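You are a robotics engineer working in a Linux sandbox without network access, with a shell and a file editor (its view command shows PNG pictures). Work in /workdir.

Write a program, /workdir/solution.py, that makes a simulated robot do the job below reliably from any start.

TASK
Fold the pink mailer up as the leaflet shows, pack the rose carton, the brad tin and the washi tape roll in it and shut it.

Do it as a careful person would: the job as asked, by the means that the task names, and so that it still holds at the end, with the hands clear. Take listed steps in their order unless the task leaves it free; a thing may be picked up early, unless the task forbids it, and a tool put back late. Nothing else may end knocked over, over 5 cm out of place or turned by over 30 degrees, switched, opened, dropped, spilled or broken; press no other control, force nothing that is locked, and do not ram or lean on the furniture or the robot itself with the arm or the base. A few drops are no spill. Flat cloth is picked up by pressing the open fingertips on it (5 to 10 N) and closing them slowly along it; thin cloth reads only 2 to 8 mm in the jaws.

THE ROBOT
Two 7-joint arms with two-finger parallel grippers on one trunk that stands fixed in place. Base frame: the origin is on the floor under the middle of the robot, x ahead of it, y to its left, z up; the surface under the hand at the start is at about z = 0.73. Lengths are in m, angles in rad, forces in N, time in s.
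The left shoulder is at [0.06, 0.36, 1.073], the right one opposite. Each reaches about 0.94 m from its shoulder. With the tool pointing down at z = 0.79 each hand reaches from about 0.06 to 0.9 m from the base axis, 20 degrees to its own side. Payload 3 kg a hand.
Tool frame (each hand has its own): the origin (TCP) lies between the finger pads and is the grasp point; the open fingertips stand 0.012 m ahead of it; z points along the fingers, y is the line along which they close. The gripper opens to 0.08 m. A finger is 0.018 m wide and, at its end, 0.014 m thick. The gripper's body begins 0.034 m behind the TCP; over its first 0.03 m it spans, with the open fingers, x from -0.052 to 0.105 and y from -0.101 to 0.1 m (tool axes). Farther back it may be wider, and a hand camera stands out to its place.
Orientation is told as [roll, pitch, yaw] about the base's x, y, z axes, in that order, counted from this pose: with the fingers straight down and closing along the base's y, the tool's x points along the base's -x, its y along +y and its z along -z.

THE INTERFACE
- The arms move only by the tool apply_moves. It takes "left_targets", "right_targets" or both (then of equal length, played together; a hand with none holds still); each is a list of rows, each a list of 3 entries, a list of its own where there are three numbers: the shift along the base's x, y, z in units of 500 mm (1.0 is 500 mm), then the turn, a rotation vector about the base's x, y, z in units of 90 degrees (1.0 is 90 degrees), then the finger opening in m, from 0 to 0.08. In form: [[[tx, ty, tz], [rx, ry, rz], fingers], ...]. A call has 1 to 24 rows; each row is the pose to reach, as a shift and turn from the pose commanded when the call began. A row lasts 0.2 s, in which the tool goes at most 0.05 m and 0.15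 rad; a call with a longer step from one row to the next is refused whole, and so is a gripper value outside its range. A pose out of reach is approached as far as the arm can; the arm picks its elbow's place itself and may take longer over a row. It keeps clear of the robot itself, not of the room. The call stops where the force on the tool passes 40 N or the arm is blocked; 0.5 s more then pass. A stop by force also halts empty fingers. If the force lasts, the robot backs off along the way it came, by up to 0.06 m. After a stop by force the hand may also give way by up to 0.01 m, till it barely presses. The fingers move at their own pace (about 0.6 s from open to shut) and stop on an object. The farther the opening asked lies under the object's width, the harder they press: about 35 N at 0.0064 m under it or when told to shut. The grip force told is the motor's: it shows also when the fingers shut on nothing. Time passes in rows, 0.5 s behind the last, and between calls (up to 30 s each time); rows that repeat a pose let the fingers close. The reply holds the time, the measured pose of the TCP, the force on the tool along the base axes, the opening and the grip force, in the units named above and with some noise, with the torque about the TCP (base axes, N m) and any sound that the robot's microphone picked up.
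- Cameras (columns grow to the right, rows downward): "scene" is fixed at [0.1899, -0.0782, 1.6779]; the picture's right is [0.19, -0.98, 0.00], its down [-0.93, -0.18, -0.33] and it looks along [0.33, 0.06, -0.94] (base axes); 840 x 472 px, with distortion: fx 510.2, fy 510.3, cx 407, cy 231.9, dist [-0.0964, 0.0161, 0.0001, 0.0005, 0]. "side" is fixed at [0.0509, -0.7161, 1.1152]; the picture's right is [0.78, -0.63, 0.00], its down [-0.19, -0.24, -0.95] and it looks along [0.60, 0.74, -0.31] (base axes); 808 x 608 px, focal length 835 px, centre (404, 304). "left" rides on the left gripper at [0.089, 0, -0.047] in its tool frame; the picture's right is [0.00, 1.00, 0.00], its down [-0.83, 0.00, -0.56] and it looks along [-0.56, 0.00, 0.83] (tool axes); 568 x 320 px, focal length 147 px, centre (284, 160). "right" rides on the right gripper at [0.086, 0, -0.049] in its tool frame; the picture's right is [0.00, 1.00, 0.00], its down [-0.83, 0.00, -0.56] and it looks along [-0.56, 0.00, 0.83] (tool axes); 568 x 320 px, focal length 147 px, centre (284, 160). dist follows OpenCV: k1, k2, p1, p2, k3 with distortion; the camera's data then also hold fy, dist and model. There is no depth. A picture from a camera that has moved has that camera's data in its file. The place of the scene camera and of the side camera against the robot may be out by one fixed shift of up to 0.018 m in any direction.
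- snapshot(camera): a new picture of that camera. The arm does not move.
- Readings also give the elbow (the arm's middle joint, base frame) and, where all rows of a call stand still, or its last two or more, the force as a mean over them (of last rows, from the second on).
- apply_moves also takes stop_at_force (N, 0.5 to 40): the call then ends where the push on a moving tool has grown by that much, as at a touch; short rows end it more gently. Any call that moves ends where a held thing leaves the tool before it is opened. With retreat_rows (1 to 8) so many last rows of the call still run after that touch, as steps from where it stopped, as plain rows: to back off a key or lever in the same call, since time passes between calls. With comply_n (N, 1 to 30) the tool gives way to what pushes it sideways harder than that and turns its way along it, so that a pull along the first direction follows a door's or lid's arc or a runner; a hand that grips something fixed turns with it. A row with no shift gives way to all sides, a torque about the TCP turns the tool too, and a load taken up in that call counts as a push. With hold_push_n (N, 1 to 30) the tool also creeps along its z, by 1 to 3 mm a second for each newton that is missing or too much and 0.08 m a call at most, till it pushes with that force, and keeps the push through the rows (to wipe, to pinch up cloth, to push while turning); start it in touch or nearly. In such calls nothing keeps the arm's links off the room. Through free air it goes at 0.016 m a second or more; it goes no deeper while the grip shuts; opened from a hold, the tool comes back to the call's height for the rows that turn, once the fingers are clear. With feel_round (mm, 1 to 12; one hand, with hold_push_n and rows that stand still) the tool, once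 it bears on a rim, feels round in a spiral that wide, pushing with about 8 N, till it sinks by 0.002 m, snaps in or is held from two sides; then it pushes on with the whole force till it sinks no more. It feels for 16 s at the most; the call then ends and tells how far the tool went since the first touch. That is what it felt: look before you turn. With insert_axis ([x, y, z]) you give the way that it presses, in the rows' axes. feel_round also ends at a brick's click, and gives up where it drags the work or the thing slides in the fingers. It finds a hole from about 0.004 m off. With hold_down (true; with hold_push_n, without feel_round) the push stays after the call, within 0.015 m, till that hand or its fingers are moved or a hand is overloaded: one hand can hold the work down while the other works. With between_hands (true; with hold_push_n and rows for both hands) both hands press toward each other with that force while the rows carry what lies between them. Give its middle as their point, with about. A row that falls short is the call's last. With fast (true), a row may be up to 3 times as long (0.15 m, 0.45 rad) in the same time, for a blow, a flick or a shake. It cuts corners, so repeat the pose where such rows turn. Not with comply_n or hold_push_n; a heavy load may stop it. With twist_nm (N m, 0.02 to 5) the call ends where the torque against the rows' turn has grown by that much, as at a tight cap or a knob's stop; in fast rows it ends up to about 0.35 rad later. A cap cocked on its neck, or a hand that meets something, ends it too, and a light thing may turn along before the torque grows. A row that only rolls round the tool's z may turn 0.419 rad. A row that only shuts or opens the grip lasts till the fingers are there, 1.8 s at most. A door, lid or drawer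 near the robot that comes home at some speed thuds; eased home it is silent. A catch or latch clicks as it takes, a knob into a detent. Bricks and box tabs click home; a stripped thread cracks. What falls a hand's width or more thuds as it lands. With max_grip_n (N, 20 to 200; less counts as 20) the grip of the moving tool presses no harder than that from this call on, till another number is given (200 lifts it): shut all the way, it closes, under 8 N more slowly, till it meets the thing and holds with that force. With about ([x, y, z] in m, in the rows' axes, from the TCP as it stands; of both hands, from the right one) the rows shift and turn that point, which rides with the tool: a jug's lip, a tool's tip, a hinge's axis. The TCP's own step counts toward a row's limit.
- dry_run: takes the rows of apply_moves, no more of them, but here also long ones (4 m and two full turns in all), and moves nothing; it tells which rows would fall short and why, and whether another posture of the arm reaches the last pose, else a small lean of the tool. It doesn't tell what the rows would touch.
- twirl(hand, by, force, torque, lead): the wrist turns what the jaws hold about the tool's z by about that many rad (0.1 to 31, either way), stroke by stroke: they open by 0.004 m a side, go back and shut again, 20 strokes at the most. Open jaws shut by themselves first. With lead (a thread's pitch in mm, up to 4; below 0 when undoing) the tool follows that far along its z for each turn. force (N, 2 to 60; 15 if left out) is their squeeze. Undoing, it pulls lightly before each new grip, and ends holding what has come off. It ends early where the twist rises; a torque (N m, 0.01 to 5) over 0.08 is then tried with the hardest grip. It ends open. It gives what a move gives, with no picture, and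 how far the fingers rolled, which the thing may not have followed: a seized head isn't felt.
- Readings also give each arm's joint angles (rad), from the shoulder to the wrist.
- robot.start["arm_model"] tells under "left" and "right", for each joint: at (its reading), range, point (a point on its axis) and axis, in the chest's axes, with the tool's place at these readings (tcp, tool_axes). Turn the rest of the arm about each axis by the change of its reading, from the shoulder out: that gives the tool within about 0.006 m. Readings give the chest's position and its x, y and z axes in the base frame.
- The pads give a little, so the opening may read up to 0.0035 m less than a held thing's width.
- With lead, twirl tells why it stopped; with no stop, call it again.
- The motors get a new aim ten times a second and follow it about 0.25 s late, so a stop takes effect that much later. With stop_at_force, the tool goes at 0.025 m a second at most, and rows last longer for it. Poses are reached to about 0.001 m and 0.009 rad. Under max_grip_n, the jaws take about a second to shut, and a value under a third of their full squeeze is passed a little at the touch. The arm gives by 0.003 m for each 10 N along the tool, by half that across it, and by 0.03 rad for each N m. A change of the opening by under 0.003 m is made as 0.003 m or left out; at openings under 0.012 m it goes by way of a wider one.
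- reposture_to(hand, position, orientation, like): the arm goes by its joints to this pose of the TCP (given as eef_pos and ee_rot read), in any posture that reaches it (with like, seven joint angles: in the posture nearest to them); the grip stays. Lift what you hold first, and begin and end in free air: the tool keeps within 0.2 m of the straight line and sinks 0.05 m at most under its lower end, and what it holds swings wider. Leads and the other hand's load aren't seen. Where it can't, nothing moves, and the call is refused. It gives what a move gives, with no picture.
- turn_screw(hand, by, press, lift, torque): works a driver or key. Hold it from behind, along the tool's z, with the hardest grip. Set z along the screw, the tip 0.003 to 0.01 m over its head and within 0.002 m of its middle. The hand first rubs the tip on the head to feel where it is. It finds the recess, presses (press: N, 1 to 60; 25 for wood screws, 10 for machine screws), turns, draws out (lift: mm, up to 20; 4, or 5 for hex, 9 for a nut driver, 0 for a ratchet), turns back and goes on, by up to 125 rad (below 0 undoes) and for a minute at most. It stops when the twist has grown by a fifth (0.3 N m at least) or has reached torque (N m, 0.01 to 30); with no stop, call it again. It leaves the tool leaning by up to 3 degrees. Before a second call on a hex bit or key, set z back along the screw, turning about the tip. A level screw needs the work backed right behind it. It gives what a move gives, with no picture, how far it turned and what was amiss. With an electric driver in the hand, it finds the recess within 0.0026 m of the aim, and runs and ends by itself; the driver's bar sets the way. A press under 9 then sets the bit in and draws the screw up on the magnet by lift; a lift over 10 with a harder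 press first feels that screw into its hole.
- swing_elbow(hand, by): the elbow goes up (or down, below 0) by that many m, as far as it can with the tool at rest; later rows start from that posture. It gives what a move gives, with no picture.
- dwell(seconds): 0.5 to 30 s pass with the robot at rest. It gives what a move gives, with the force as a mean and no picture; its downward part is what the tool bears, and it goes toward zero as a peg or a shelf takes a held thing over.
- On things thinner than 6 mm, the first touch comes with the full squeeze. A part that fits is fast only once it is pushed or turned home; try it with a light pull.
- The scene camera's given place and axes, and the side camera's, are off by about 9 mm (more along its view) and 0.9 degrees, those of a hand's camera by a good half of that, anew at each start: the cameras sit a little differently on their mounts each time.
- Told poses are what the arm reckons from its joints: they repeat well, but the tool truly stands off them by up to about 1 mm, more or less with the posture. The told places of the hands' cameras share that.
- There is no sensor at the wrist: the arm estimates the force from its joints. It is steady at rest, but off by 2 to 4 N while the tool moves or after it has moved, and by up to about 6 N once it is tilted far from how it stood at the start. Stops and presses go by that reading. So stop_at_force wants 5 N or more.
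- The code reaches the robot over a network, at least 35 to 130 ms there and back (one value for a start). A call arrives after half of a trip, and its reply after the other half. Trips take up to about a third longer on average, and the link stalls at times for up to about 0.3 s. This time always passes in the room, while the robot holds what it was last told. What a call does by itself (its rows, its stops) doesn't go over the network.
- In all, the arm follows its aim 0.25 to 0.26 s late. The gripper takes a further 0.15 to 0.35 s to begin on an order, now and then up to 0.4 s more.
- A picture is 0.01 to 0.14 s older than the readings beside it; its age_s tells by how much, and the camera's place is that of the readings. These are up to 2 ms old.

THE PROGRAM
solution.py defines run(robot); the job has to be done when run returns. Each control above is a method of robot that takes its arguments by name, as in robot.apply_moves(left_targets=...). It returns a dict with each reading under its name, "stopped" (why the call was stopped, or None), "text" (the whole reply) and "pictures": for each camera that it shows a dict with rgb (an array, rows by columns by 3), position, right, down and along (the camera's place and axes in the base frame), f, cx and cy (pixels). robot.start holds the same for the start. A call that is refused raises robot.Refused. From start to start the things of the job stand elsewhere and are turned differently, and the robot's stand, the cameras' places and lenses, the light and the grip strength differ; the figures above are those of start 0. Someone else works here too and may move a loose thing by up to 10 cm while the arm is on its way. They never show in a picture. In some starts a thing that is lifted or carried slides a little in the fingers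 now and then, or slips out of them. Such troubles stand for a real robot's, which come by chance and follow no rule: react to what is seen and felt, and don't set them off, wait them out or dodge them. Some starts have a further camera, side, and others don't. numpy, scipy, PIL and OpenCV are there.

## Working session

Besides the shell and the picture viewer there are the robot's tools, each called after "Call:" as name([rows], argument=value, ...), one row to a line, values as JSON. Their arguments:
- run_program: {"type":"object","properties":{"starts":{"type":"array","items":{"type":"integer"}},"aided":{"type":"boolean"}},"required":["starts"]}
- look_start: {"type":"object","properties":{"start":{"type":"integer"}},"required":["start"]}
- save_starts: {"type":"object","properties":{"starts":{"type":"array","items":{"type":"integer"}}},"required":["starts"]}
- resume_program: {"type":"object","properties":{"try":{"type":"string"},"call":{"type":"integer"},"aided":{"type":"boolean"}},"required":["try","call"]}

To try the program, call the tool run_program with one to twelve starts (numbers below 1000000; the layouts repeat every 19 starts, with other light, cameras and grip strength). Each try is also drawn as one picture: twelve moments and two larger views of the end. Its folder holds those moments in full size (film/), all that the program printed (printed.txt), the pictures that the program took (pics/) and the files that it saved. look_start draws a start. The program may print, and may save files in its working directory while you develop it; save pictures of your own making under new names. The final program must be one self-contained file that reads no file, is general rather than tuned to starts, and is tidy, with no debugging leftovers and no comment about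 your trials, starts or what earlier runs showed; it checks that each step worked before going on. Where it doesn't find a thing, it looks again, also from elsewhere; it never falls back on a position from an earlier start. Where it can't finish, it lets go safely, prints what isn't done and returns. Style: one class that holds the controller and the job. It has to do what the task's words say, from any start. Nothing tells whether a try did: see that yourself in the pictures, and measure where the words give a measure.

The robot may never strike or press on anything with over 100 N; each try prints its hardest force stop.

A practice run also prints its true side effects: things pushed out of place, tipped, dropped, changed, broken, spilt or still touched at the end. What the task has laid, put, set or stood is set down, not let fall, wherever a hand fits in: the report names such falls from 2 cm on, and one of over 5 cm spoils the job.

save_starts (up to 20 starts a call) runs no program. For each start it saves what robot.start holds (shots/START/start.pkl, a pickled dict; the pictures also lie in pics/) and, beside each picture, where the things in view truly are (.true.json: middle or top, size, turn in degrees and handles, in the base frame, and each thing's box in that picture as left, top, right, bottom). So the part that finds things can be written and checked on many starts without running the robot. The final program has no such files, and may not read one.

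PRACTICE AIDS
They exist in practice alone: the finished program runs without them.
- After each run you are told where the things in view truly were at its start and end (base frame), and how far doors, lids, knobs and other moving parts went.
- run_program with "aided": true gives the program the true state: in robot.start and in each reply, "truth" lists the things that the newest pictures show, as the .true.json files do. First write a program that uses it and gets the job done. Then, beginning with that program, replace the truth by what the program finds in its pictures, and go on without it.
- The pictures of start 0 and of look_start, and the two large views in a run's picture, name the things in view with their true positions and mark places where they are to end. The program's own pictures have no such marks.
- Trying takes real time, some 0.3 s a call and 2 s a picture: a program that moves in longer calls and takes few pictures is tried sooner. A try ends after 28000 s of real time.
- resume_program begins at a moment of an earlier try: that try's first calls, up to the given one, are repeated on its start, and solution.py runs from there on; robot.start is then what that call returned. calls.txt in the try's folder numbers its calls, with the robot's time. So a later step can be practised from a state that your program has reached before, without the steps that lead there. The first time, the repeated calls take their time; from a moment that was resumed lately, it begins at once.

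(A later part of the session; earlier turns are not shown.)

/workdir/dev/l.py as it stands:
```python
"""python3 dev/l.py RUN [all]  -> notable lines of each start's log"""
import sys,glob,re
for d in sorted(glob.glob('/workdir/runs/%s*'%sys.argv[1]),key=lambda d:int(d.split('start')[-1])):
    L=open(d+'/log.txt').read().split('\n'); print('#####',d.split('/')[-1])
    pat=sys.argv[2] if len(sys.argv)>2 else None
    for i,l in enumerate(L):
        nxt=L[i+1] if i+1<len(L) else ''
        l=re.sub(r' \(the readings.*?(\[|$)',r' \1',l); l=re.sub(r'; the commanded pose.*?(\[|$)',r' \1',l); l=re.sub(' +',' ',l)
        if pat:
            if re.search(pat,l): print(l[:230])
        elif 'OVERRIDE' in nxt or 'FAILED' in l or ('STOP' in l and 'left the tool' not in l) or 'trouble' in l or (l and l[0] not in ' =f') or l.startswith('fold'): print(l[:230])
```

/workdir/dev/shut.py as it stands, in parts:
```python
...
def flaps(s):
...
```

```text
truly, parts that move: pink mailer right outer wall turns from 90 (shut) to 0 (open) degrees: -0 at the start, -0 to 90.7 on the way, 51.3 at the end; pink mailer right wall top turns from 90 (shut) to 0 (open) degrees: -0 at the start, -12.7 to 75.6 on the way, 7.6 at the end; pink mailer right front ear turns from 90 (shut) to 0 (open) degrees: -0 at the start, -27.9 to 116.3 on the way, 87.3 at the end; pink mailer right inner wall turns from 90 (shut) to 0 (open) degrees: -0 at the start, -0 to 130 on the way, 77.6 at the end; pink mailer right back ear turns from 90 (shut) to 0 (open) degrees: 0 at the start, -17.3 to 114.7 on the way, 83.2 at the end; pink mailer front wall turns from 90 (shut) to 0 (open) degrees: 0 at the start, 0 to 147.1 on the way, 77.5 at the end; pink mailer back wall turns from 90 (shut) to 0 (open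) degrees: -0 at the start, -0 to 150.5 on the way, 81.3 at the end; pink mailer right lid wing turns from 90 (shut) to 0 (open) degrees: 0 at the start, 0 to 0.1 on the way, 0 at the end
Not done: could not roll the right wall in

start 10: the program ran to its end; ended at 1011 s after 802 calls; force stops 3, the hardest at 64 N; side effects: none; picture: runs/065_start10/film.png
truly, at the start (base frame, m): pink mailer middle [0.334, -0.061, 0.731], turned -78.0 degrees; rose carton middle [0.476, 0.391, 0.746], turned 4.0 degrees; pink mailer inside top [0.338, -0.06, 0.733], turned -78.0 degrees; brad tin middle [0.472, 0.301, 0.746], turned -2.0 degrees; washi tape roll middle [0.468, 0.211, 0.746], turned -2.0 degrees; pink mailer lid middle [0.485, -0.03, 0.731], turned to -0.0 degrees (shut 90.0, open 0.0); pink mailer right lid wing middle [0.504, -0.119, 0.731], turned to 0.0 degrees (shut 90.0, open 0.0); pink mailer back wall middle [0.41, -0.045, 0.731], turned to -0.0 degrees (shut 90.0, open 0.0); small project board middle [0.472, 0.301, 0.733], turned -2.0 degrees; pink mailer tuck flap middle [0.556, -0.015, 0.731], turned to -0.0 degrees (shut 90.0, open 0.0); pink mailer right back ear middle [0.429, -0.146, 0.731], turned to 0.0 degrees (shut 90.0, open 0.0); pink mailer left lid wing middle [0.467, 0.06, 0.731], turned to 0.0 degrees (shut 90.0, open 0.0); pink mailer left back ear middle [0.388, 0.055, 0.731], turned to 0.0 degrees (shut 90.0, open 0.0); pink mailer right outer wall middle [0.356, -0.169, 0.731], turned to -0.0 degrees (shut 90.0, open 0.0); mailer leaflet middle [0.756, -0.04, 0.863], turned -84.0 degrees; pink mailer right wall top middle [0.362, -0.198, 0.731], turned to -0.0 degrees (shut 90.0, open 0.0)
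truly, at the end (base frame, m): pink mailer middle [0.499, -0.043, 0.731], turned -94.0 degrees; rose carton middle [0.476, 0.391, 0.746], turned 4.0 degrees; pink mailer inside top [0.503, -0.043, 0.733], turned -94.0 degrees; brad tin middle [0.472, 0.301, 0.746], turned -2.0 degrees; washi tape roll middle [0.468, 0.211, 0.746], turned -2.0 degrees; pink mailer right inner wall middle [0.492, -0.144, 0.796], turned to 85.8 degrees (shut 90.0, open 0.0); pink mailer right wall top middle [0.491, -0.161, 0.776], turned to 0.6 degrees (shut 90.0, open 0.0); pink mailer right front ear middle [0.458, -0.121, 0.761], turned to 87.8 degrees (shut 90.0, open 0.0); pink mailer right back ear middle [0.527, -0.127, 0.76], turned to 82.8 degrees (shut 90.0, open 0.0); pink mailer right outer wall middle [0.492, -0.142, 0.752], turned to 51.5 degrees (shut 90.0, open 0.0); pink mailer right lid wing middle [0.595, -0.14, 0.81], turned to -0.2 degrees (shut 90.0, open 0.0); pink mailer front wall middle [0.442, -0.039, 0.757], turned to 77.6 degrees (shut 90.0, open 0.0); pink mailer lid middle [0.601, -0.049, 0.81], turned to -49.4 degrees (shut 90.0, open 0.0); pink mailer back wall middle [0.554, -0.046, 0.758], turned to 81.1 degrees (shut 90.0, open 0.0); pink mailer tuck flap middle [0.662, -0.053, 0.849], turned to 1.0 degrees (shut 90.0, open 0.0); pink mailer left inner wall middle [0.509, 0.109, 0.783], turned to 0.9 degrees (shut 90.0, open 0.0)
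truly, parts that move: pink mailer lid turns from 90 (shut) to 0 (open) degrees: -0 at the start, -67.6 to 41 on the way, -49.4 at the end; pink mailer right lid wing turns from 90 (shut) to 0 (open) degrees: 0 at the start, -0.2 to 0.1 on the way, -0.2 at the end; pink mailer back wall turns from 90 (shut) to 0 (open) degrees: -0 at the start, -0 to 150.4 on the way, 81.1 at the end; pink mailer tuck flap turns from 90 (shut) to 0 (open) degrees: -0 at the start, -0 to 6.8 on the way, 1 at the end; pink mailer right back ear turns from 90 (shut) to 0 (open) degrees: 0 at the start, -15 to 114.3 on the way, 82.8 at the end; pink mailer left lid wing turns from 90 (shut) to 0 (open) degrees: 0 at the start, -5.8 to 12.7 on the way, -1.5 at the end; pink mailer left back ear turns from 90 (shut) to 0 (open) degrees: 0 at the start, -30.9 to 113.9 on the way, 84 at the end; pink mailer right outer wall turns from 90 (shut) to 0 (open) degrees: -0 at the start, -0 to 90.6 on the way, 51.5 at the end
Not done: could not roll the right wall in

start 16: the program ran to its end; ended at 1017 s after 767 calls; force stops 2, the hardest at 41 N; side effects: none; picture: runs/065_start16/film.png
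truly, at the start (base frame, m): pink mailer middle [0.371, -0.012, 0.731], turned -91.0 degrees; rose carton middle [0.585, 0.293, 0.746], turned -90.0 degrees; pink mailer inside top [0.375, -0.012, 0.733], turned -91.0 degrees; brad tin middle [0.495, 0.302, 0.746], turned -96.0 degrees; washi tape roll middle [0.406, 0.311, 0.746], turned -96.0 degrees; pink mailer back wall middle [0.449, -0.013, 0.731], turned to -0.0 degrees (shut 90.0, open 0.0); pink mailer lid middle [0.525, -0.014, 0.731], turned to -0.0 degrees (shut 90.0, open 0.0); pink mailer right lid wing middle [0.525, -0.105, 0.731], turned to 0.0 degrees (shut 90.0, open 0.0); pink mailer right back ear middle [0.446, -0.115, 0.731], turned to 0.0 degrees (shut 90.0, open 0.0); pink mailer tuck flap middle [0.598, -0.015, 0.731], turned to -0.0 degrees (shut 90.0, open 0.0); pink mailer right outer wall middle [0.369, -0.122, 0.731], turned to -0.0 degrees (shut 90.0, open 0.0); pink mailer left lid wing middle [0.528, 0.077, 0.731], turned to 0.0 degrees (shut 90.0, open 0.0); pink mailer left back ear middle [0.449, 0.089, 0.731], turned to 0.0 degrees (shut 90.0, open 0.0); pink mailer right wall top middle [0.369, -0.151, 0.731], turned to -0.0 degrees (shut 90.0, open 0.0); pink mailer right inner wall middle [0.368, -0.18, 0.731], turned to -0.0 degrees (shut 90.0, open 0.0); pink mailer left outer wall middle [0.373, 0.098, 0.731], turned to -0.0 degrees (shut 90.0, open 0.0)
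truly, at the end (base frame, m): pink mailer middle [0.419, -0.091, 0.731], turned -73.0 degrees; rose carton middle [0.39, -0.06, 0.743], turned 23.0 degrees; pink mailer inside top [0.423, -0.09, 0.733], turned -73.0 degrees; brad tin middle [0.438, -0.117, 0.743], turned -74.0 degrees; washi tape roll middle [0.394, -0.104, 0.743], turned -93.0 degrees; pink mailer left lid wing middle [0.468, 0.019, 0.827], turned to -2.1 degrees (shut 90.0, open 0.0); pink mailer tuck flap middle [0.516, -0.062, 0.892], turned to 38.7 degrees (shut 90.0, open 0.0); pink mailer left wall top middle [0.397, -0.014, 0.785], turned to 90.5 degrees (shut 90.0, open 0.0); pink mailer left back ear middle [0.424, -0.006, 0.756], turned to 89.4 degrees (shut 90.0, open 0.0); pink mailer lid middle [0.493, -0.069, 0.827], turned to -32.2 degrees (shut 90.0, open 0.0); pink mailer left outer wall middle [0.396, -0.011, 0.758], turned to 89.5 degrees (shut 90.0, open 0.0); pink mailer left inner wall middle [0.398, -0.017, 0.759], turned to 88.7 degrees (shut 90.0, open 0.0); pink mailer right lid wing middle [0.51, -0.156, 0.833], turned to 34.4 degrees (shut 90.0, open 0.0); pink mailer left front ear middle [0.368, -0.022, 0.757], turned to 89.4 degrees (shut 90.0, open 0.0); pink mailer back wall middle [0.468, -0.076, 0.758], turned to 90.6 degrees (shut 90.0, open 0.0); pink mailer right wall top middle [0.442, -0.168, 0.785], turned to 82.0 degrees (shut 90.0, open 0.0)
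truly, parts that move: pink mailer back wall turns from 90 (shut) to 0 (open) degrees: -0 at the start, -0 to 150.7 on the way, 90.6 at the end; pink mailer lid turns from 90 (shut) to 0 (open) degrees: -0 at the start, -68 to 42.2 on the way, -32.2 at the end; pink mailer right lid wing turns from 90 (shut) to 0 (open) degrees: 0 at the start, -0.3 to 71.4 on the way, 34.4 at the end; pink mailer right back ear turns from 90 (shut) to 0 (open) degrees: 0 at the start, -16.3 to 115 on the way, 89.4 at the end; pink mailer tuck flap turns from 90 (shut) to 0 (open) degrees: -0 at the start, -0 to 59.1 on the way, 38.7 at the end; pink mailer right outer wall turns from 90 (shut) to 0 (open) degrees: -0 at the start, -0 to 90.6 on the way, 89.5 at the end; pink mailer left lid wing turns from 90 (shut) to 0 (open) degrees: 0 at the start, -18.6 to 70.3 on the way, -2.1 at the end; pink mailer left back ear turns from 90 (shut) to 0 (open) degrees: 0 at the start, -31.9 to 113.5 on the way, 89.4 at the end
Not done: could not fold the flaps

start 17: the program ran to its end; ended at 760 s after 595 calls; force stops 0; side effects: none; picture: runs/065_start17/film.png
truly, at the start (base frame, m): pink mailer middle [0.426, -0.082, 0.731], turned -173.0 degrees; rose carton middle [0.472, 0.169, 0.746], turned 177.0 degrees; pink mailer inside top [0.427, -0.086, 0.733], turned -173.0 degrees; brad tin middle [0.486, 0.258, 0.746], turned 171.0 degrees; washi tape roll middle [0.501, 0.347, 0.746], turned 171.0 degrees; pink mailer left back ear middle [0.537, -0.145, 0.731], turned to 0.0 degrees (shut 90.0, open 0.0); pink mailer left wall top middle [0.565, -0.065, 0.731], turned to -0.0 degrees (shut 90.0, open 0.0); pink mailer left inner wall middle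 [0.594, -0.061, 0.731], turned to -0.0 degrees (shut 90.0, open 0.0); pink mailer left outer wall middle [0.535, -0.068, 0.731], turned to -0.0 degrees (shut 90.0, open 0.0); pink mailer left lid wing middle [0.535, -0.225, 0.731], turned to 0.0 degrees (shut 90.0, open 0.0); pink mailer left front ear middle [0.518, 0.007, 0.731], turned to -0.0 degrees (shut 90.0, open 0.0); pink mailer back wall middle [0.436, -0.159, 0.731], turned to -0.0 degrees (shut 90.0, open 0.0); small project board middle [0.486, 0.258, 0.733], turned 171.0 degrees; pink mailer lid middle [0.445, -0.235, 0.731], turned to -0.0 degrees (shut 90.0, open 0.0); pink mailer front wall middle [0.417, -0.005, 0.731], turned to 0.0 degrees (shut 90.0, open 0.0); pink mailer tuck flap middle [0.454, -0.307, 0.731], turned to -0.0 degrees (shut 90.0, open 0.0)
truly, at the end (base frame, m): pink mailer middle [0.485, -0.081, 0.732], turned -90.0 degrees; rose carton middle [0.502, -0.043, 0.744], turned -178.0 degrees; pink mailer inside top [0.489, -0.081, 0.733], turned -90.0 degrees; brad tin middle [0.506, -0.104, 0.743], turned 167.0 degrees; washi tape roll middle [0.466, -0.084, 0.743], turned 169.0 degrees; pink mailer right wall top middle [0.485, -0.161, 0.784], turned to 90.6 degrees (shut 90.0, open 0.0); pink mailer left wall top middle [0.485, 0.0, 0.784], turned to 94.9 degrees (shut 90.0, open 0.0); pink mailer right outer wall middle [0.485, -0.164, 0.758], turned to 89.5 degrees (shut 90.0, open 0.0); pink mailer left outer wall middle [0.485, 0.003, 0.758], turned to 89.5 degrees (shut 90.0, open 0.0); pink mailer left lid wing middle [0.485, -0.009, 0.763], turned to 92.7 degrees (shut 90.0, open 0.0); pink mailer right inner wall middle [0.485, -0.157, 0.759], turned to 88.6 degrees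 (shut 90.0, open 0.0); pink mailer right lid wing middle [0.485, -0.148, 0.764], turned to 103.2 degrees (shut 90.0, open 0.0); pink mailer left inner wall middle [0.485, -0.004, 0.758], turned to 84.3 degrees (shut 90.0, open 0.0); pink mailer right front ear middle [0.455, -0.161, 0.757], turned to 89.4 degrees (shut 90.0, open 0.0); pink mailer left front ear middle [0.455, 0.0, 0.757], turned to 89.4 degrees (shut 90.0, open 0.0); pink mailer right back ear middle [0.513, -0.161, 0.756], turned to 89.4 degrees (shut 90.0, open 0.0)
truly, parts that move: pink mailer left back ear turns from 90 (shut) to 0 (open) degrees: 0 at the start, -29.9 to 112 on the way, 89.4 at the end; pink mailer left wall top turns from 90 (shut) to 0 (open) degrees: -0 at the start, -0 to 98.5 on the way, 94.9 at the end; pink mailer left inner wall turns from 90 (shut) to 0 (open) degrees: -0 at the start, -0 to 102 on the way, 84.3 at the end; pink mailer left outer wall turns from 90 (shut) to 0 (open) degrees: -0 at the start, -0 to 90.5 on the way, 89.5 at the end; pink mailer left lid wing turns from 90 (shut) to 0 (open) degrees: 0 at the start, -3 to 172 on the way, 92.7 at the end; pink mailer left front ear turns from 90 (shut) to 0 (open) degrees: -0 at the start, -26.4 to 110.2 on the way, 89.4 at the end; pink mailer back wall turns from 90 (shut) to 0 (open) degrees: -0 at the start, -0 to 150 on the way, 91.1 at the end; pink mailer lid turns from 90 (shut) to 0 (open) degrees: -0 at the start, -67.2 to 91.5 on the way, 91.5 at the end
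The mailer is folded, packed and shut.

start 6: the program ran to its end; ended at 1116 s after 932 calls; force stops 0; side effects: none; picture: runs/065_start6/film.png
truly, at the start (base frame, m): pink mailer middle [0.463, -0.129, 0.731], turned -77.0 degrees; rose carton middle [0.435, 0.184, 0.746], turned 128.0 degrees; pink mailer inside top [0.467, -0.128, 0.733], turned -77.0 degrees; brad tin middle [0.511, 0.231, 0.746], turned 122.0 degrees; washi tape roll middle [0.588, 0.279, 0.746], turned 122.0 degrees; pink mailer right lid wing middle [0.635, -0.182, 0.731], turned to 0.0 degrees (shut 90.0, open 0.0); pink mailer lid middle [0.614, -0.094, 0.731], turned to -0.0 degrees (shut 90.0, open 0.0); small project board middle [0.511, 0.231, 0.733], turned 122.0 degrees; pink mailer back wall middle [0.539, -0.111, 0.731], turned to -0.0 degrees (shut 90.0, open 0.0); pink mailer right back ear middle [0.561, -0.211, 0.731], turned to 0.0 degrees (shut 90.0, open 0.0); pink mailer tuck flap middle [0.684, -0.077, 0.731], turned to -0.0 degrees (shut 90.0, open 0.0); pink mailer right outer wall middle [0.488, -0.236, 0.731], turned to -0.0 degrees (shut 90.0, open 0.0); pink mailer left lid wing middle [0.594, -0.005, 0.731], turned to 0.0 degrees (shut 90.0, open 0.0); pink mailer right wall top middle [0.495, -0.265, 0.731], turned to -0.0 degrees (shut 90.0, open 0.0); pink mailer left back ear middle [0.515, -0.012, 0.731], turned to 0.0 degrees (shut 90.0, open 0.0); pink mailer right inner wall middle [0.502, -0.293, 0.731], turned to -0.0 degrees (shut 90.0, open 0.0)
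truly, at the end (base frame, m): pink mailer middle [0.482, -0.087, 0.732], turned -90.0 degrees; rose carton middle [0.503, -0.048, 0.744], turned 179.0 degrees; pink mailer inside top [0.486, -0.087, 0.733], turned -90.0 degrees; brad tin middle [0.502, -0.109, 0.743], turned 117.0 degrees; washi tape roll middle [0.462, -0.088, 0.743], turned 116.0 degrees; pink mailer left wall top middle [0.483, -0.007, 0.784], turned to 94.9 degrees (shut 90.0, open 0.0); pink mailer right wall top middle [0.481, -0.167, 0.785], turned to 89.7 degrees (shut 90.0, open 0.0); pink mailer left outer wall middle [0.483, -0.003, 0.758], turned to 89.5 degrees (shut 90.0, open 0.0); pink mailer left lid wing middle [0.483, -0.016, 0.763], turned to 92.3 degrees (shut 90.0, open 0.0); pink mailer right outer wall middle [0.481, -0.171, 0.758], turned to 89.5 degrees (shut 90.0, open 0.0); pink mailer left inner wall middle [0.483, -0.011, 0.758], turned to 84.3 degrees (shut 90.0, open 0.0); pink mailer left front ear middle [0.453, -0.007, 0.757], turned to 89.4 degrees (shut 90.0, open 0.0); pink mailer right lid wing middle [0.482, -0.155, 0.764], turned to 103.2 degrees (shut 90.0, open 0.0); pink mailer right inner wall middle [0.481, -0.163, 0.759], turned to 89.6 degrees (shut 90.0, open 0.0); pink mailer left back ear middle [0.511, -0.007, 0.756], turned to 89.4 degrees (shut 90.0, open 0.0); pink mailer right front ear middle [0.452, -0.167, 0.757], turned to 89.4 degrees (shut 90.0, open 0.0)
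truly, parts that move: pink mailer right lid wing turns from 90 (shut) to 0 (open) degrees: 0 at the start, 0 to 172 on the way, 103.2 at the end; pink mailer lid turns from 90 (shut) to 0 (open) degrees: -0 at the start, -66.3 to 91.5 on the way, 91.5 at the end; pink mailer back wall turns from 90 (shut) to 0 (open) degrees: -0 at the start, -0 to 150 on the way, 91.2 at the end; pink mailer right back ear turns from 90 (shut) to 0 (open) degrees: 0 at the start, -14.7 to 114.6 on the way, 89.4 at the end; pink mailer tuck flap turns from 90 (shut) to 0 (open) degrees: -0 at the start, -0 to 111.9 on the way, 88 at the end; pink mailer right outer wall turns from 90 (shut) to 0 (open) degrees: -0 at the start, -0 to 90.7 on the way, 89.5 at the end; pink mailer left lid wing turns from 90 (shut) to 0 (open) degrees: 0 at the start, -4 to 172 on the way, 92.3 at the end; pink mailer right wall top turns from 90 (shut) to 0 (open) degrees: -0 at the start, -0 to 90.5 on the way, 89.7 at the end
Not done: could not shut the lid

start 8: the program ran to its end; ended at 1245 s after 943 calls; force stops 2, the hardest at 40 N; side effects: none; picture: runs/065_start8/film.png
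truly, at the start (base frame, m): pink mailer middle [0.42, -0.23, 0.731], turned -39.0 degrees; rose carton middle [0.389, 0.141, 0.746], turned 92.0 degrees; pink mailer inside top [0.422, -0.226, 0.733], turned -39.0 degrees; brad tin middle [0.479, 0.134, 0.746], turned 86.0 degrees; washi tape roll middle [0.568, 0.127, 0.746], turned 86.0 degrees; pink mailer right back ear middle [0.547, -0.234, 0.731], turned to 0.0 degrees (shut 90.0, open 0.0); pink mailer right outer wall middle [0.505, -0.299, 0.731], turned to -0.0 degrees (shut 90.0, open 0.0); pink mailer right wall top middle [0.529, -0.317, 0.731], turned to -0.0 degrees (shut 90.0, open 0.0); small project board middle [0.479, 0.134, 0.733], turned 86.0 degrees; pink mailer right inner wall middle [0.551, -0.336, 0.731], turned to -0.0 degrees (shut 90.0, open 0.0); pink mailer right lid wing middle [0.588, -0.166, 0.731], turned to 0.0 degrees (shut 90.0, open 0.0); pink mailer right front ear middle [0.451, -0.353, 0.731], turned to -0.0 degrees (shut 90.0, open 0.0); pink mailer back wall middle [0.469, -0.169, 0.731], turned to -0.0 degrees (shut 90.0, open 0.0); pink mailer lid middle [0.517, -0.109, 0.731], turned to -0.0 degrees (shut 90.0, open 0.0); pink mailer front wall middle [0.371, -0.29, 0.731], turned to 0.0 degrees (shut 90.0, open 0.0); pink mailer tuck flap middle [0.562, -0.053, 0.731], turned to -0.0 degrees (shut 90.0, open 0.0)
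truly, at the end (base frame, m): pink mailer middle [0.498, -0.128, 0.731], turned -94.0 degrees; rose carton middle [0.387, 0.144, 0.746], turned 94.0 degrees; pink mailer inside top [0.502, -0.129, 0.733], turned -94.0 degrees; brad tin middle [0.477, 0.141, 0.746], turned 88.0 degrees; washi tape roll middle [0.567, 0.137, 0.746], turned 88.0 degrees; pink mailer right inner wall middle [0.491, -0.23, 0.795], turned to 86.6 degrees (shut 90.0, open 0.0); pink mailer right wall top middle [0.49, -0.247, 0.775], turned to 1.3 degrees (shut 90.0, open 0.0); pink mailer right front ear middle [0.457, -0.207, 0.761], turned to 86.0 degrees (shut 90.0, open 0.0); pink mailer right back ear middle [0.526, -0.213, 0.76], turned to 83.8 degrees (shut 90.0, open 0.0); pink mailer right outer wall middle [0.491, -0.228, 0.752], turned to 50.2 degrees (shut 90.0, open 0.0); pink mailer right lid wing middle [0.594, -0.226, 0.811], turned to 0.0 degrees (shut 90.0, open 0.0); pink mailer front wall middle [0.441, -0.124, 0.757], turned to 77.4 degrees (shut 90.0, open 0.0); pink mailer lid middle [0.599, -0.135, 0.811], turned to -49.1 degrees (shut 90.0, open 0.0); pink mailer back wall middle [0.553, -0.132, 0.758], turned to 81.5 degrees (shut 90.0, open 0.0); pink mailer tuck flap middle [0.66, -0.139, 0.85], turned to 0.9 degrees (shut 90.0, open 0.0); pink mailer left inner wall middle [0.508, 0.025, 0.781], turned to 0.7 degrees (shut 90.0, open 0.0)
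truly, parts that move: pink mailer right back ear turns from 90 (shut) to 0 (open) degrees: 0 at the start, -15.7 to 114.7 on the way, 83.8 at the end; pink mailer right outer wall turns from 90 (shut) to 0 (open) degrees: -0 at the start, -0 to 90.6 on the way, 50.2 at the end; pink mailer right wall top turns from 90 (shut) to 0 (open) degrees: -0 at the start, -34.8 to 79 on the way, 1.3 at the end; pink mailer right inner wall turns from 90 (shut) to 0 (open) degrees: -0 at the start, -0.1 to 143.8 on the way, 86.6 at the end; pink mailer right lid wing turns from 90 (shut) to 0 (open) degrees: 0 at the start, 0 to 0.1 on the way, 0 at the end; pink mailer right front ear turns from 90 (shut) to 0 (open) degrees: -0 at the start, -26.5 to 115.8 on the way, 86 at the end; pink mailer back wall turns from 90 (shut) to 0 (open) degrees: -0 at the start, -0 to 150.4 on the way, 81.5 at the end; pink mailer lid turns from 90 (shut) to 0 (open) degrees: -0 at the start, -67.9 to 42.1 on the way, -49.1 at the end
Not done: could not roll the right wall in

start 11: the program ran to its end; ended at 959 s after 833 calls; force stops 2, the hardest at 45 N; side effects: none; picture: runs/065_start11/film.png
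truly, at the start (base frame, m): pink mailer middle [0.486, -0.184, 0.731], turned 154.0 degrees; rose carton middle [0.538, 0.083, 0.746], turned -136.0 degrees; pink mailer inside top [0.484, -0.188, 0.733], turned 154.0 degrees; brad tin middle [0.483, 0.154, 0.746], turned -142.0 degrees; washi tape roll middle [0.428, 0.226, 0.746], turned -142.0 degrees; small project board middle [0.483, 0.154, 0.733], turned -142.0 degrees; pink mailer left back ear middle [0.545, -0.298, 0.731], turned to 0.0 degrees (shut 90.0, open 0.0); pink mailer left lid wing middle [0.501, -0.364, 0.731], turned to 0.0 degrees (shut 90.0, open 0.0); pink mailer left outer wall middle [0.585, -0.232, 0.731], turned to -0.0 degrees (shut 90.0, open 0.0); pink mailer left wall top middle [0.612, -0.245, 0.731], turned to -0.0 degrees (shut 90.0, open 0.0); pink mailer left inner wall middle [0.638, -0.257, 0.731], turned to -0.0 degrees (shut 90.0, open 0.0); pink mailer back wall middle [0.452, -0.255, 0.731], turned to -0.0 degrees (shut 90.0, open 0.0); pink mailer lid middle [0.419, -0.324, 0.731], turned to -0.0 degrees (shut 90.0, open 0.0); mailer leaflet middle [0.888, -0.034, 0.863], turned -99.0 degrees; pink mailer left front ear middle [0.611, -0.16, 0.731], turned to -0.0 degrees (shut 90.0, open 0.0); pink mailer tuck flap middle [0.388, -0.389, 0.731], turned to -0.0 degrees (shut 90.0, open 0.0)
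truly, at the end (base frame, m): pink mailer middle [0.492, -0.277, 0.731], turned -90.0 degrees; rose carton middle [0.507, 0.083, 0.746], turned -143.0 degrees; pink mailer inside top [0.496, -0.277, 0.733], turned -90.0 degrees; brad tin middle [0.461, 0.16, 0.746], turned -149.0 degrees; washi tape roll middle [0.415, 0.237, 0.746], turned -149.0 degrees; pink mailer left front ear middle [0.462, -0.194, 0.757], turned to 83.2 degrees (shut 90.0, open 0.0); pink mailer left back ear middle [0.521, -0.194, 0.757], turned to 82.5 degrees (shut 90.0, open 0.0); pink mailer left outer wall middle [0.492, -0.167, 0.737], turned to 11.8 degrees (shut 90.0, open 0.0); pink mailer right wall top middle [0.493, -0.357, 0.785], turned to 89.6 degrees (shut 90.0, open 0.0); pink mailer right front ear middle [0.463, -0.357, 0.757], turned to 89.4 degrees (shut 90.0, open 0.0); pink mailer left wall top middle [0.492, -0.138, 0.743], turned to 0.2 degrees (shut 90.0, open 0.0); pink mailer right inner wall middle [0.493, -0.353, 0.759], turned to 89.6 degrees (shut 90.0, open 0.0); pink mailer right outer wall middle [0.493, -0.36, 0.758], turned to 89.5 degrees (shut 90.0, open 0.0); pink mailer front wall middle [0.44, -0.277, 0.758], turned to 88.2 degrees (shut 90.0, open 0.0); pink mailer left inner wall middle [0.491, -0.11, 0.749], turned to 0.1 degrees (shut 90.0, open 0.0); pink mailer right back ear middle [0.522, -0.357, 0.757], turned to 89.4 degrees (shut 90.0, open 0.0)
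truly, parts that move: pink mailer left back ear turns from 90 (shut) to 0 (open) degrees: 0 at the start, -30 to 112.2 on the way, 82.5 at the end; pink mailer left lid wing turns from 90 (shut) to 0 (open) degrees: 0 at the start, -8.1 to 11.8 on the way, -1.4 at the end; pink mailer left outer wall turns from 90 (shut) to 0 (open) degrees: -0 at the start, -0 to 58.9 on the way, 11.8 at the end; pink mailer left wall top turns from 90 (shut) to 0 (open) degrees: -0 at the start, -0.2 to 7 on the way, 0.2 at the end; pink mailer left inner wall turns from 90 (shut) to 0 (open) degrees: -0 at the start, -0 to 6.1 on the way, 0.1 at the end; pink mailer back wall turns from 90 (shut) to 0 (open) degrees: -0 at the start, -0 to 150.1 on the way, 89.9 at the end; pink mailer lid turns from 90 (shut) to 0 (open) degrees: -0 at the start, -66.8 to 41.8 on the way, -46.5 at the end; pink mailer left front ear turns from 90 (shut) to 0 (open) degrees: -0 at the start, -25.3 to 110.6 on the way, 83.2 at the end
Not done: could not roll the left wall in

start 14: the program ran to its end; ended at 983 s after 782 calls; force stops 0; side effects: none; picture: runs/065_start14/film.png
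truly, at the start (base frame, m): pink mailer middle [0.479, -0.14, 0.731], turned -40.0 degrees; rose carton middle [0.452, 0.185, 0.746], turned 156.0 degrees; pink mailer inside top [0.482, -0.137, 0.733], turned -40.0 degrees; brad tin middle [0.497, 0.263, 0.746], turned 150.0 degrees; washi tape roll middle [0.542, 0.341, 0.746], turned 150.0 degrees; pink mailer right inner wall middle [0.608, -0.249, 0.731], turned to -0.0 degrees (shut 90.0, open 0.0); pink mailer right wall top middle [0.586, -0.23, 0.731], turned to -0.0 degrees (shut 90.0, open 0.0); pink mailer right back ear middle [0.607, -0.147, 0.731], turned to 0.0 degrees (shut 90.0, open 0.0); pink mailer right outer wall middle [0.563, -0.211, 0.731], turned to -0.0 degrees (shut 90.0, open 0.0); pink mailer right lid wing middle [0.649, -0.08, 0.731], turned to 0.0 degrees (shut 90.0, open 0.0); pink mailer right front ear middle [0.508, -0.264, 0.731], turned to -0.0 degrees (shut 90.0, open 0.0); small project board middle [0.497, 0.263, 0.733], turned 150.0 degrees; pink mailer back wall middle [0.53, -0.08, 0.731], turned to -0.0 degrees (shut 90.0, open 0.0); pink mailer lid middle [0.579, -0.022, 0.731], turned to -0.0 degrees (shut 90.0, open 0.0); pink mailer front wall middle [0.429, -0.199, 0.731], turned to 0.0 degrees (shut 90.0, open 0.0); mailer leaflet middle [0.872, -0.036, 0.863], turned -88.0 degrees
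truly, at the end (base frame, m): pink mailer middle [0.501, -0.065, 0.731], turned -93.0 degrees; rose carton middle [0.451, 0.186, 0.746], turned 156.0 degrees; pink mailer inside top [0.505, -0.065, 0.733], turned -93.0 degrees; brad tin middle [0.497, 0.263, 0.746], turned 150.0 degrees; washi tape roll middle [0.542, 0.341, 0.746], turned 150.0 degrees; pink mailer right inner wall middle [0.496, -0.156, 0.787], turned to 75.8 degrees (shut 90.0, open 0.0); pink mailer right wall top middle [0.494, -0.181, 0.777], turned to 37.5 degrees (shut 90.0, open 0.0); pink mailer right front ear middle [0.461, -0.144, 0.761], turned to 86.2 degrees (shut 90.0, open 0.0); pink mailer right outer wall middle [0.495, -0.165, 0.752], turned to 51.7 degrees (shut 90.0, open 0.0); pink mailer right back ear middle [0.53, -0.149, 0.76], turned to 83.7 degrees (shut 90.0, open 0.0); pink mailer right lid wing middle [0.599, -0.161, 0.811], turned to 0.0 degrees (shut 90.0, open 0.0); pink mailer front wall middle [0.444, -0.062, 0.757], turned to 77.5 degrees (shut 90.0, open 0.0); pink mailer back wall middle [0.556, -0.068, 0.758], turned to 80.8 degrees (shut 90.0, open 0.0); pink mailer lid middle [0.603, -0.07, 0.81], turned to -48.8 degrees (shut 90.0, open 0.0); pink mailer left front ear middle [0.47, 0.019, 0.761], turned to 84.9 degrees (shut 90.0, open 0.0); pink mailer tuck flap middle [0.664, -0.074, 0.849], turned to 1.1 degrees (shut 90.0, open 0.0)
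truly, parts that move: pink mailer right inner wall turns from 90 (shut) to 0 (open) degrees: -0 at the start, -0 to 126.5 on the way, 75.8 at the end; pink mailer right wall top turns from 90 (shut) to 0 (open) degrees: -0 at the start, -0 to 78.7 on the way, 37.5 at the end; pink mailer right back ear turns from 90 (shut) to 0 (open) degrees: 0 at the start, -14.5 to 115.5 on the way, 83.7 at the end; pink mailer right outer wall turns from 90 (shut) to 0 (open) degrees: -0 at the start, -0 to 90.6 on the way, 51.7 at the end; pink mailer right lid wing turns from 90 (shut) to 0 (open) degrees: 0 at the start, 0 to 0.1 on the way, 0 at the end; pink mailer right front ear turns from 90 (shut) to 0 (open) degrees: -0 at the start, -27.8 to 114.7 on the way, 86.2 at the end; pink mailer back wall turns from 90 (shut) to 0 (open) degrees: -0 at the start, -0 to 149.5 on the way, 80.8 at the end; pink mailer lid turns from 90 (shut) to 0 (open) degrees: -0 at the start, -66.2 to 45.1 on the way, -48.8 at the end
Not done: could not roll the right wall in
```

```bash
cd /workdir
python3 dev/l.py 065 | cut -c1-190 | grep -v "peek trouble" | awk '/#####/{n=0} {n++; if(n<=11) print}'
```

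```text
##### 065_start4
raise the back wall: the finger did not meet the edge of the card
 #180 STOP stopped in row 5 (left hand): the force on the tool passed its limit at 42 N [raise_back:931]
raise the back wall: stopped in row 5 (left hand): the force on the tool passed its limit at 42 N 
roll the right wall in: the tab did not click home
 #412 t=541 recover 0.4s q=0.92 [ 500. -194. -90.] moved [-0.4 1.8 -0.2] err [ 0.7 -0. -0.3] | LFear 87 LBear 86 Lwin -2 Lout 39 Ltop 1 Linn 1 RBear 90 Rwin -0 Rout 90 Rtop 70 Rinn 108 | LBe
 #424 t=550 carry 1.2s q=0.08 FAILED [ 499. -217. -90.] tilt 19 moved [ -0.8 -21.4 0.2] err [ 0.8 21.4 -0.2] | | 
 #427 STOP stopped in row 11 (right hand): the force on the tool passed its limit at 42 N [roll_side_in:1056]
roll the right wall in: stopped in row 11 (right hand): the force on the tool passed its limit at 42 N 
 #440 t=569 recover 0.4s q=0.91 [ 506. -198. -93.] moved [ 7. 19. -3.] err [ 0.1 -0.3 0.2] | LFear 81 LBear 83 Lwin -2 Lout 37 Ltop 1 Linn 1 RBear 89 Rwin -0 Rout 90 Rtop 76 Rinn 103 | RBear
 #453 t=579 carry 1.1s q=0.22 FAILED [ 500. -218. -90.] tilt 14 moved [ 0. -23. 0.] err [ 0. 23. 0.] | | LFear 69+11 Lout 16+21 RFear 89-7
##### 065_start6
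 #268 t=422 raise_side 0.2s q=0.82 [495. -97. -92.] moved [-1. -0.7 -0.2] err [1.5 0.3 0.3] | Rtop 1 | Rtop 1-8
 #389 t=556 carry 1.0s q=0.63 [480. -99. -89.] tilt 1 moved [ 0. -4. 1.] err [ 0.1 3.1 -0.9] | | 
 #397 spot 480 {'carton': [0.7, -0.5, 2.0], 'tin': [1.3, -1.7, -122.0]} missing ['washi tape roll']
 #402 spot 150 {'carton': [0.9, -0.7, 2.0], 'tin': [-14.8, 3.3, -122.0]} missing []
 #425 spot 200 {'carton': [-94.8, -83.6, 270.0], 'tin': [-103.7, -332.2, -122.0]} missing []
 #430 spot 480 {'carton': [-187.3, 202.8, 270.0], 'tin': [1.6, -1.6, -122.0]} missing ['washi tape roll']
 #435 spot 150 {'carton': [4.1, 291.7, 180.0]} missing ['brad tin']
 #455 spot 200 {'carton': [15.2, -61.2, -180.0], 'tin': [-101.0, 19.0, -122.0]} missing []
 #460 spot 480 {'carton': [-187.4, 179.4, -90.0], 'tin': [42.8, 120.5, -122.0]} missing ['washi tape roll']
 #465 spot 150 {'roll': [-0.1, 0.2, -122.0], 'carton': [128.7, 385.5, -145.0]} missing []
##### 065_start7
 #273 t=401 raise_side 0.2s q=0.86 [495. -61. -92.] moved [ 1.8 1.2 -0.1] err [-1. -1.1 0.4] | Rtop 1 | Rtop 1-10
 #278 t=403 carry 0.1s q=0.89 [495. -61. -92.] moved [ 1. 1.1 -0.4] err [-1.2 -1.1 0.6] | | Rout 41+7
roll the right wall in: the tab did not click home
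 #348 t=478 recover 0.4s q=0.94 [496. -60. -91.] moved [ 0.7 -0.6 -1.2] err [-0.4 0.4 0.6] | LFear 87 Lwin -2 Lout 38 Ltop 1 Linn 1 RFear 90 RBear 90 Rwin 0 Rout 90 Rtop 70 Rinn 107 | RFear 
 #360 t=488 carry 1.1s q=0.25 FAILED [495. -85. -91.] tilt 15 moved [ -0.1 -24. -0.5] err [ 0.1 24. 0.5] | | LFear 70+17 Lout 16+22
 #363 STOP stopped in row 11 (right hand): the force on the tool passed its limit at 41 N [roll_side_in:1056]
roll the right wall in: stopped in row 11 (right hand): the force on the tool passed its limit at 41 N 
 #376 t=507 recover 0.4s q=0.88 [500. -67. -93.] moved [ 5. 18. -2.] err [-0.5 -0.4 0.3] | LFear 72 LBear 83 Lwin -2 Lout 29 Ltop 1 Linn 1 RBear 82 Rwin 0 Rout 51 Rtop 54 Rinn 62 | RBear 82-
 #389 t=517 carry 0.1s q=0.88 [491. -76. -92.] moved [ 1. -1. -2.] err [-1.1 -1.6 0.3] | | RFear 87-11
 #406 t=532 square_walls 1.3s q=0.65 [492. -61. -93.] tilt 1 moved [ 2.1 16.6 -1.3] err [ 1. -2.6 0.8] | fro 77 bac 77 | RFear 87+8 RBear 82+13 Rout 53+30 Rtop 52+11 Rinn 61-43
##### 065_start8
 #147 STOP stopped in row 14 (left hand): the force on the tool passed its limit at 40 N [raise_back:931]
raise the back wall: stopped in row 14 (left hand): the force on the tool passed its limit at 40 N 
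 #306 t=481 raise_side 0.2s q=0.80 [ 494. -146. -92.] tilt 1 moved [-0.6 -0.4 0.2] err [1.2 0.1 0.3] | Rtop 1 | Lout 41+5 Rtop 1-10
 #341 STOP stopped in row 5 (left hand): the force on the tool passed its limit at 40 N [roll_side_in:1064]
roll the right wall in: stopped in row 5 (left hand): the force on the tool passed its limit at 40 N 
 #354 t=531 recover 0.4s q=0.88 [ 494. -143. -90.] moved [-1.9 1.9 -0.4] err [ 0.7 0.5 -0.1] | LFear 87 LBear 83 Lwin -2 Lout 36 Ltop 1 Linn 1 RBear 84 Rwin 0 Rout 50 Rtop 44 Rinn 9 | RBear 
 #366 t=543 carry 1.1s q=0.67 [ 494. -144. -92.] moved [-0.2 -0.3 -2.2] err [1.6 1.2 0.2] | | RFear 86+10 Rout 50-5
 #384 t=561 square_walls 0.1s q=0.75 [ 496. -131. -92.] moved [ 0.4 11.8 -0.2] err [ 1.1 -1.8 -0.1] | fro 77 bac 69 | RFear 86+9 RBear 84+12 Rout 64+33 Rtop 52+16 Rinn 10+10
roll the right wall in: the tab did not click home
 #474 t=674 recover 0.4s q=0.87 [ 497. -126. -93.] moved [-0.1 6.8 -0.9] err [ 0.5 0.3 -0. ] | LFear 87 LBear 83 Lwin -2 Lout 36 Ltop 1 Linn 1 RBear 84 Rwin 0 Rout 50 Rtop 2 Rinn 87 | LFear 
##### 065_start9
 #254 t=389 raise_side 0.2s q=0.78 [ 494. -227. -92.] tilt 1 moved [-2. 0.6 0.1] err [ 1.4 -1.5 -0.2] | Rtop 1 | Rtop 1-9
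roll the right wall in: the tab did not click home
 #329 t=471 recover 0.4s q=0.88 [ 495. -226. -91.] moved [-0.2 -0. -0.5] err [ 0.5 0.3 -0. ] | LFear 87 LBear 83 Lwin -1 Lout 40 Ltop 1 Linn 1 RFear 87 RBear 83 Rwin 0 Rout 51 Rtop 44 Rinn 6
 #358 t=498 square_walls 0.1s q=0.70 [ 498. -212. -94.] tilt 1 moved [ 2.5 16.6 -0.9] err [ 1.2 -1.8 -0.1] | fro 77 bac 78 | RFear 87+8 RBear 83+12 Rout 54+27 Rtop 44+24 Rinn 65-45
roll the right wall in: the tab did not click home
 #478 t=650 square_walls 1.2s q=0.57 [ 498. -212. -93.] tilt 2 moved [ 3. 15.2 -0.6] err [ 2.3 -2. -0.1] | fro 77 bac 78 | RFear 87+8 RBear 83+12 Rout 54+33 Rtop 18+47 Rinn 74-57
roll the right wall in: the tab did not click home
 #569 t=776 recover 0.4s q=0.85 [ 500. -214. -93.] moved [ 2. -2. -0.] err [ 0.7 0.7 -0.4] | LFear 87 Lwin -1 Lout 36 Ltop 1 Linn 1 RFear 87 RBear 83 Rwin 0 Rout 51 Rtop 15 Rinn 75 | Rtop 15
 #599 t=805 square_walls 0.1s q=0.69 [ 497. -212. -93.] moved [ 1.7 14.7 -0.4] err [ 0.7 -1.3 -0.1] | fro 77 bac 78 | RFear 87+8 RBear 83+12 Rout 59+29 Rtop 22+44 Rinn 88-70
roll the right wall in: the tab did not click home
##### 065_start10
 #147 STOP stopped in row 5 (left hand): the force on the tool passed its limit at 64 N [raise_back:931]
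raise the back wall: stopped in row 5 (left hand): the force on the tool passed its limit at 64 N 
 #272 t=414 raise_side 0.2s q=0.76 [ 495. -131. -90.] moved [ 0.7 -1.5 -0.1] err [-0.5 0.9 0.1] | Ltop 1 | Ltop 1-7
 #305 t=456 raise_side 0.2s q=0.85 [496. -61. -92.] moved [ 0.6 1.5 -0.9] err [ 0.6 -2.4 0.9] | Rtop 1 | Rtop 1-9
roll the right wall in: the tab did not click home
 #377 t=532 recover 0.4s q=0.85 [497. -61. -91.] moved [ 0.1 -0.2 -1.7] err [ 0.7 -0.3 0.5] | LFear 86 Lwin -1 Lout 40 Ltop 1 Linn 1 RFear 88 RBear 83 Rwin -0 Rout 51 Rtop 54 Rinn 63 | RFear
 #406 t=558 square_walls 1.2s q=0.62 [500. -47. -93.] tilt 2 moved [ 0.9 16.9 -1.4] err [ 2.2 -3.2 0.7] | fro 78 bac 78 | RFear 88+7 RBear 83+12 Rout 54+32 Rtop 52+13 Rinn 62-42
 #421 STOP stopped in row 16 (left hand): the force on the tool passed its limit at 40 N [roll_side_in:1064]
roll the right wall in: stopped in row 16 (left hand): the force on the tool passed its limit at 40 N 
 #464 t=624 square_walls 0.1s q=0.77 [497. -52. -91.] moved [1.6 9.9 0.5] err [ 1. -2.4 0.2] | fro 78 bac 69 | RFear 88+7 RBear 80+15 Rout 68+22 Rtop 49+17 Rinn 62-43
##### 065_start11
 #129 STOP stopped in row 6 (left hand): the force on the tool passed its limit at 45 N [raise_back:931]
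raise the back wall: stopped in row 6 (left hand): the force on the tool passed its limit at 45 N 
 #289 t=420 raise_side 0.2s q=0.79 [ 496. -171. -92.] tilt 1 moved [ 0.6 -0.9 -0. ] err [-0.1 0. 0.3] | Rtop 1 | Lout 41+5 Rtop 1-9
roll the right wall in: the tab did not click home
 #368 t=503 recover 0.4s q=0.86 [ 497. -171. -91.] moved [ 0.3 0.5 -1.4] err [-0.4 0. -0.2] | LFear 87 LBear 86 Lwin -1 Lout 39 Ltop 1 Linn 1 RBear 90 Rwin -0 Rout 90 Rtop 70 Rinn 108 | RBea
 #380 t=512 carry 1.2s q=0.23 FAILED [ 497. -195. -91.] tilt 15 moved [ 0.5 -22.7 0.2] err [-0.5 22.7 -0.2] | | LFear 77+10 LBear 82+5 Lout 26+14
 #383 STOP stopped in row 11 (right hand): the force on the tool passed its limit at 41 N [roll_side_in:1056]
roll the right wall in: stopped in row 11 (right hand): the force on the tool passed its limit at 41 N 
 #396 t=531 recover 0.4s q=0.91 [ 502. -177. -93.] moved [ 5. 18. -2.] err [-0.8 0.2 -0.1] | LFear 77 LBear 82 Lwin -1 Lout 30 Ltop 1 Linn 1 RBear 83 Rwin -0 Rout 51 Rtop 54 Rinn 62 | RBear 
 #409 t=542 carry 0.1s q=0.77 [ 495. -170. -92.] moved [ 0. 0. -2.] err [-0.9 -1.8 -0.1] | | RFear 87+10
##### 065_start14
 #279 t=427 raise_side 0.2s q=0.72 [496. -79. -92.] tilt 1 moved [-0.4 1.5 -0.5] err [ 1.1 -0.9 0.5] | Rtop 1 | Rtop 1-8
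 #301 t=448 square_walls 0.1s q=0.78 [496. -78. -90.] moved [-0.7 3.4 1.2] err [ 1.2 -1.6 1. ] | fro 82 bac 72 | RFear 90+5 RBear 102-7
roll the right wall in: the tab did not click home
 #357 t=516 recover 0.4s q=0.81 [497. -79. -90.] moved [-0.2 0.6 -1. ] err [ 0. -0.4 0.4] | LFear 86 LBear 83 Lwin -2 Lout 39 Ltop 1 Linn 1 RFear 86 Rwin 0 Rout 52 Rtop 45 Rinn 66 | RFear 86
 #369 t=527 carry 1.1s q=0.16 [496. -80. -92.] moved [ 0.4 -0.1 -2.4] err [ 0.2 -1.6 0.8] | | RBear 84+18
 #386 t=544 square_walls 1.3s q=0.69 [500. -62. -93.] moved [ 3.8 19.6 -1.8] err [ 0.9 -3. 0.7] | fro 77 bac 78 | RFear 86+9 RBear 84+11 Rout 52+37 Rtop 45+21 Rinn 66-47
roll the right wall in: the tab did not click home
 #450 t=616 carry 0.2s q=0.74 [495. -80. -92.] moved [ 0. 0. -2.] err [ 0.3 -0.3 0. ] | | Rinn 72-7
 #467 t=632 square_walls 1.3s q=0.63 [499. -63. -93.] tilt 1 moved [ 3.7 17.3 -1. ] err [ 1.3 -2.9 0.7] | fro 77 bac 77 | RFear 86+9 RBear 84+11 Rout 54+32 Rtop 44+20 Rinn 70-53
roll the right wall in: the tab did not click home
##### 065_start16
 #82 STOP stopped in row 1 (right hand): the force on the tool passed its limit at 40 N [raise_front:877 meet_edge:745 creep:254]
raise the front wall: stopped in row 1 (right hand): the force on the tool passed its limit at 40 N 
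 #307 t=447 raise_side 0.2s q=0.79 [493. -61. -91.] moved [ 0.8 1.3 -0.3] err [-1. -0.9 0.4] | Rout 41 | Rout 41+7
roll the right wall in: the tab did not click home
 #384 t=528 recover 0.4s q=0.90 [496. -61. -91.] moved [ 1.2 -1.3 -2.4] err [-0.8 0.6 0.7] | LFear 86 Lwin -1 Lout 34 Ltop 1 Linn 1 RFear 90 RBear 90 Rwin -0 Rout 90 Rtop 70 Rinn 108 | RFear
 #396 t=538 carry 1.1s q=0.34 FAILED [494. -85. -90.] tilt 14 moved [ -0.5 -23.3 0. ] err [ 0.5 23.3 -0. ] | | bac 83+8 LFear 77+9 Lout 24+11 Rtop 76-5
 #399 STOP stopped in row 11 (right hand): the force on the tool passed its limit at 41 N [roll_side_in:1056]
roll the right wall in: stopped in row 11 (right hand): the force on the tool passed its limit at 41 N 
 #412 t=557 recover 0.4s q=0.87 [500. -64. -91.] moved [ 6. 21. -1.] err [-0.4 0.6 0.4] | LFear 78 LBear 82 Lwin -1 Lout 28 Ltop 1 Linn 1 RBear 89 Rwin -0 Rout 90 Rtop 77 Rinn 102 | RBear 89
 #442 t=582 square_walls 0.1s q=0.68 [495. -58. -90.] moved [ 1.5 2.1 -0.3] err [ 1.8 -0.6 1.3] | fro 82 bac 82 | bac 82+4 RFear 89+5 RBear 89+6 Rtop 77-10 Rinn 102-82
##### 065_start17
raise the front wall: a fingertip came down on something
 #143 t=186 raise_back 0.2s q=0.87 [ 486. -41. -180.] moved [ 0.7 -1.2 -0.4] err [-0.7 -3.4 0.1] | | 
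 #173 t=246 hold_front 1.1s q=0.67 [ 481. -46. -177.] moved [-0.2 1. -0. ] err [-0.8 -0.2 -0.3] | fro 74 | lid -42-7
 #303 t=429 square_walls 0.1s q=0.77 [495. -69. -90.] moved [-0.6 0.3 1.7] err [ 0.5 -1.3 0.1] | fro 82 bac 72 | RFear 90+5 RBear 103-8
 #406 spot 480 {'carton': [0.7, -0.1, -2.0], 'tin': [0.2, -1.3, -170.0]} missing ['washi tape roll']
 #419 t=553 pack 0.1s q=0.74 [480. -85. -90.] moved [-0.2 -1.2 0.2] err [ 3. 0.4 -0. ] | | 
 #434 spot 200 {'tin': [-81.0, -363.0, -170.0]} missing ['rose carton']
 #439 spot 480 {'tin': [0.2, -1.4, -170.0]} missing ['washi tape roll']
 #444 spot 150 {'carton': [-15.4, 326.6, -40.0]} missing ['brad tin']
 #452 t=589 pack 0.1s q=0.79 [480. -85. -90.] moved [-0.7 -0.5 0.2] err [ 3. 1. -0.1] | | 
```

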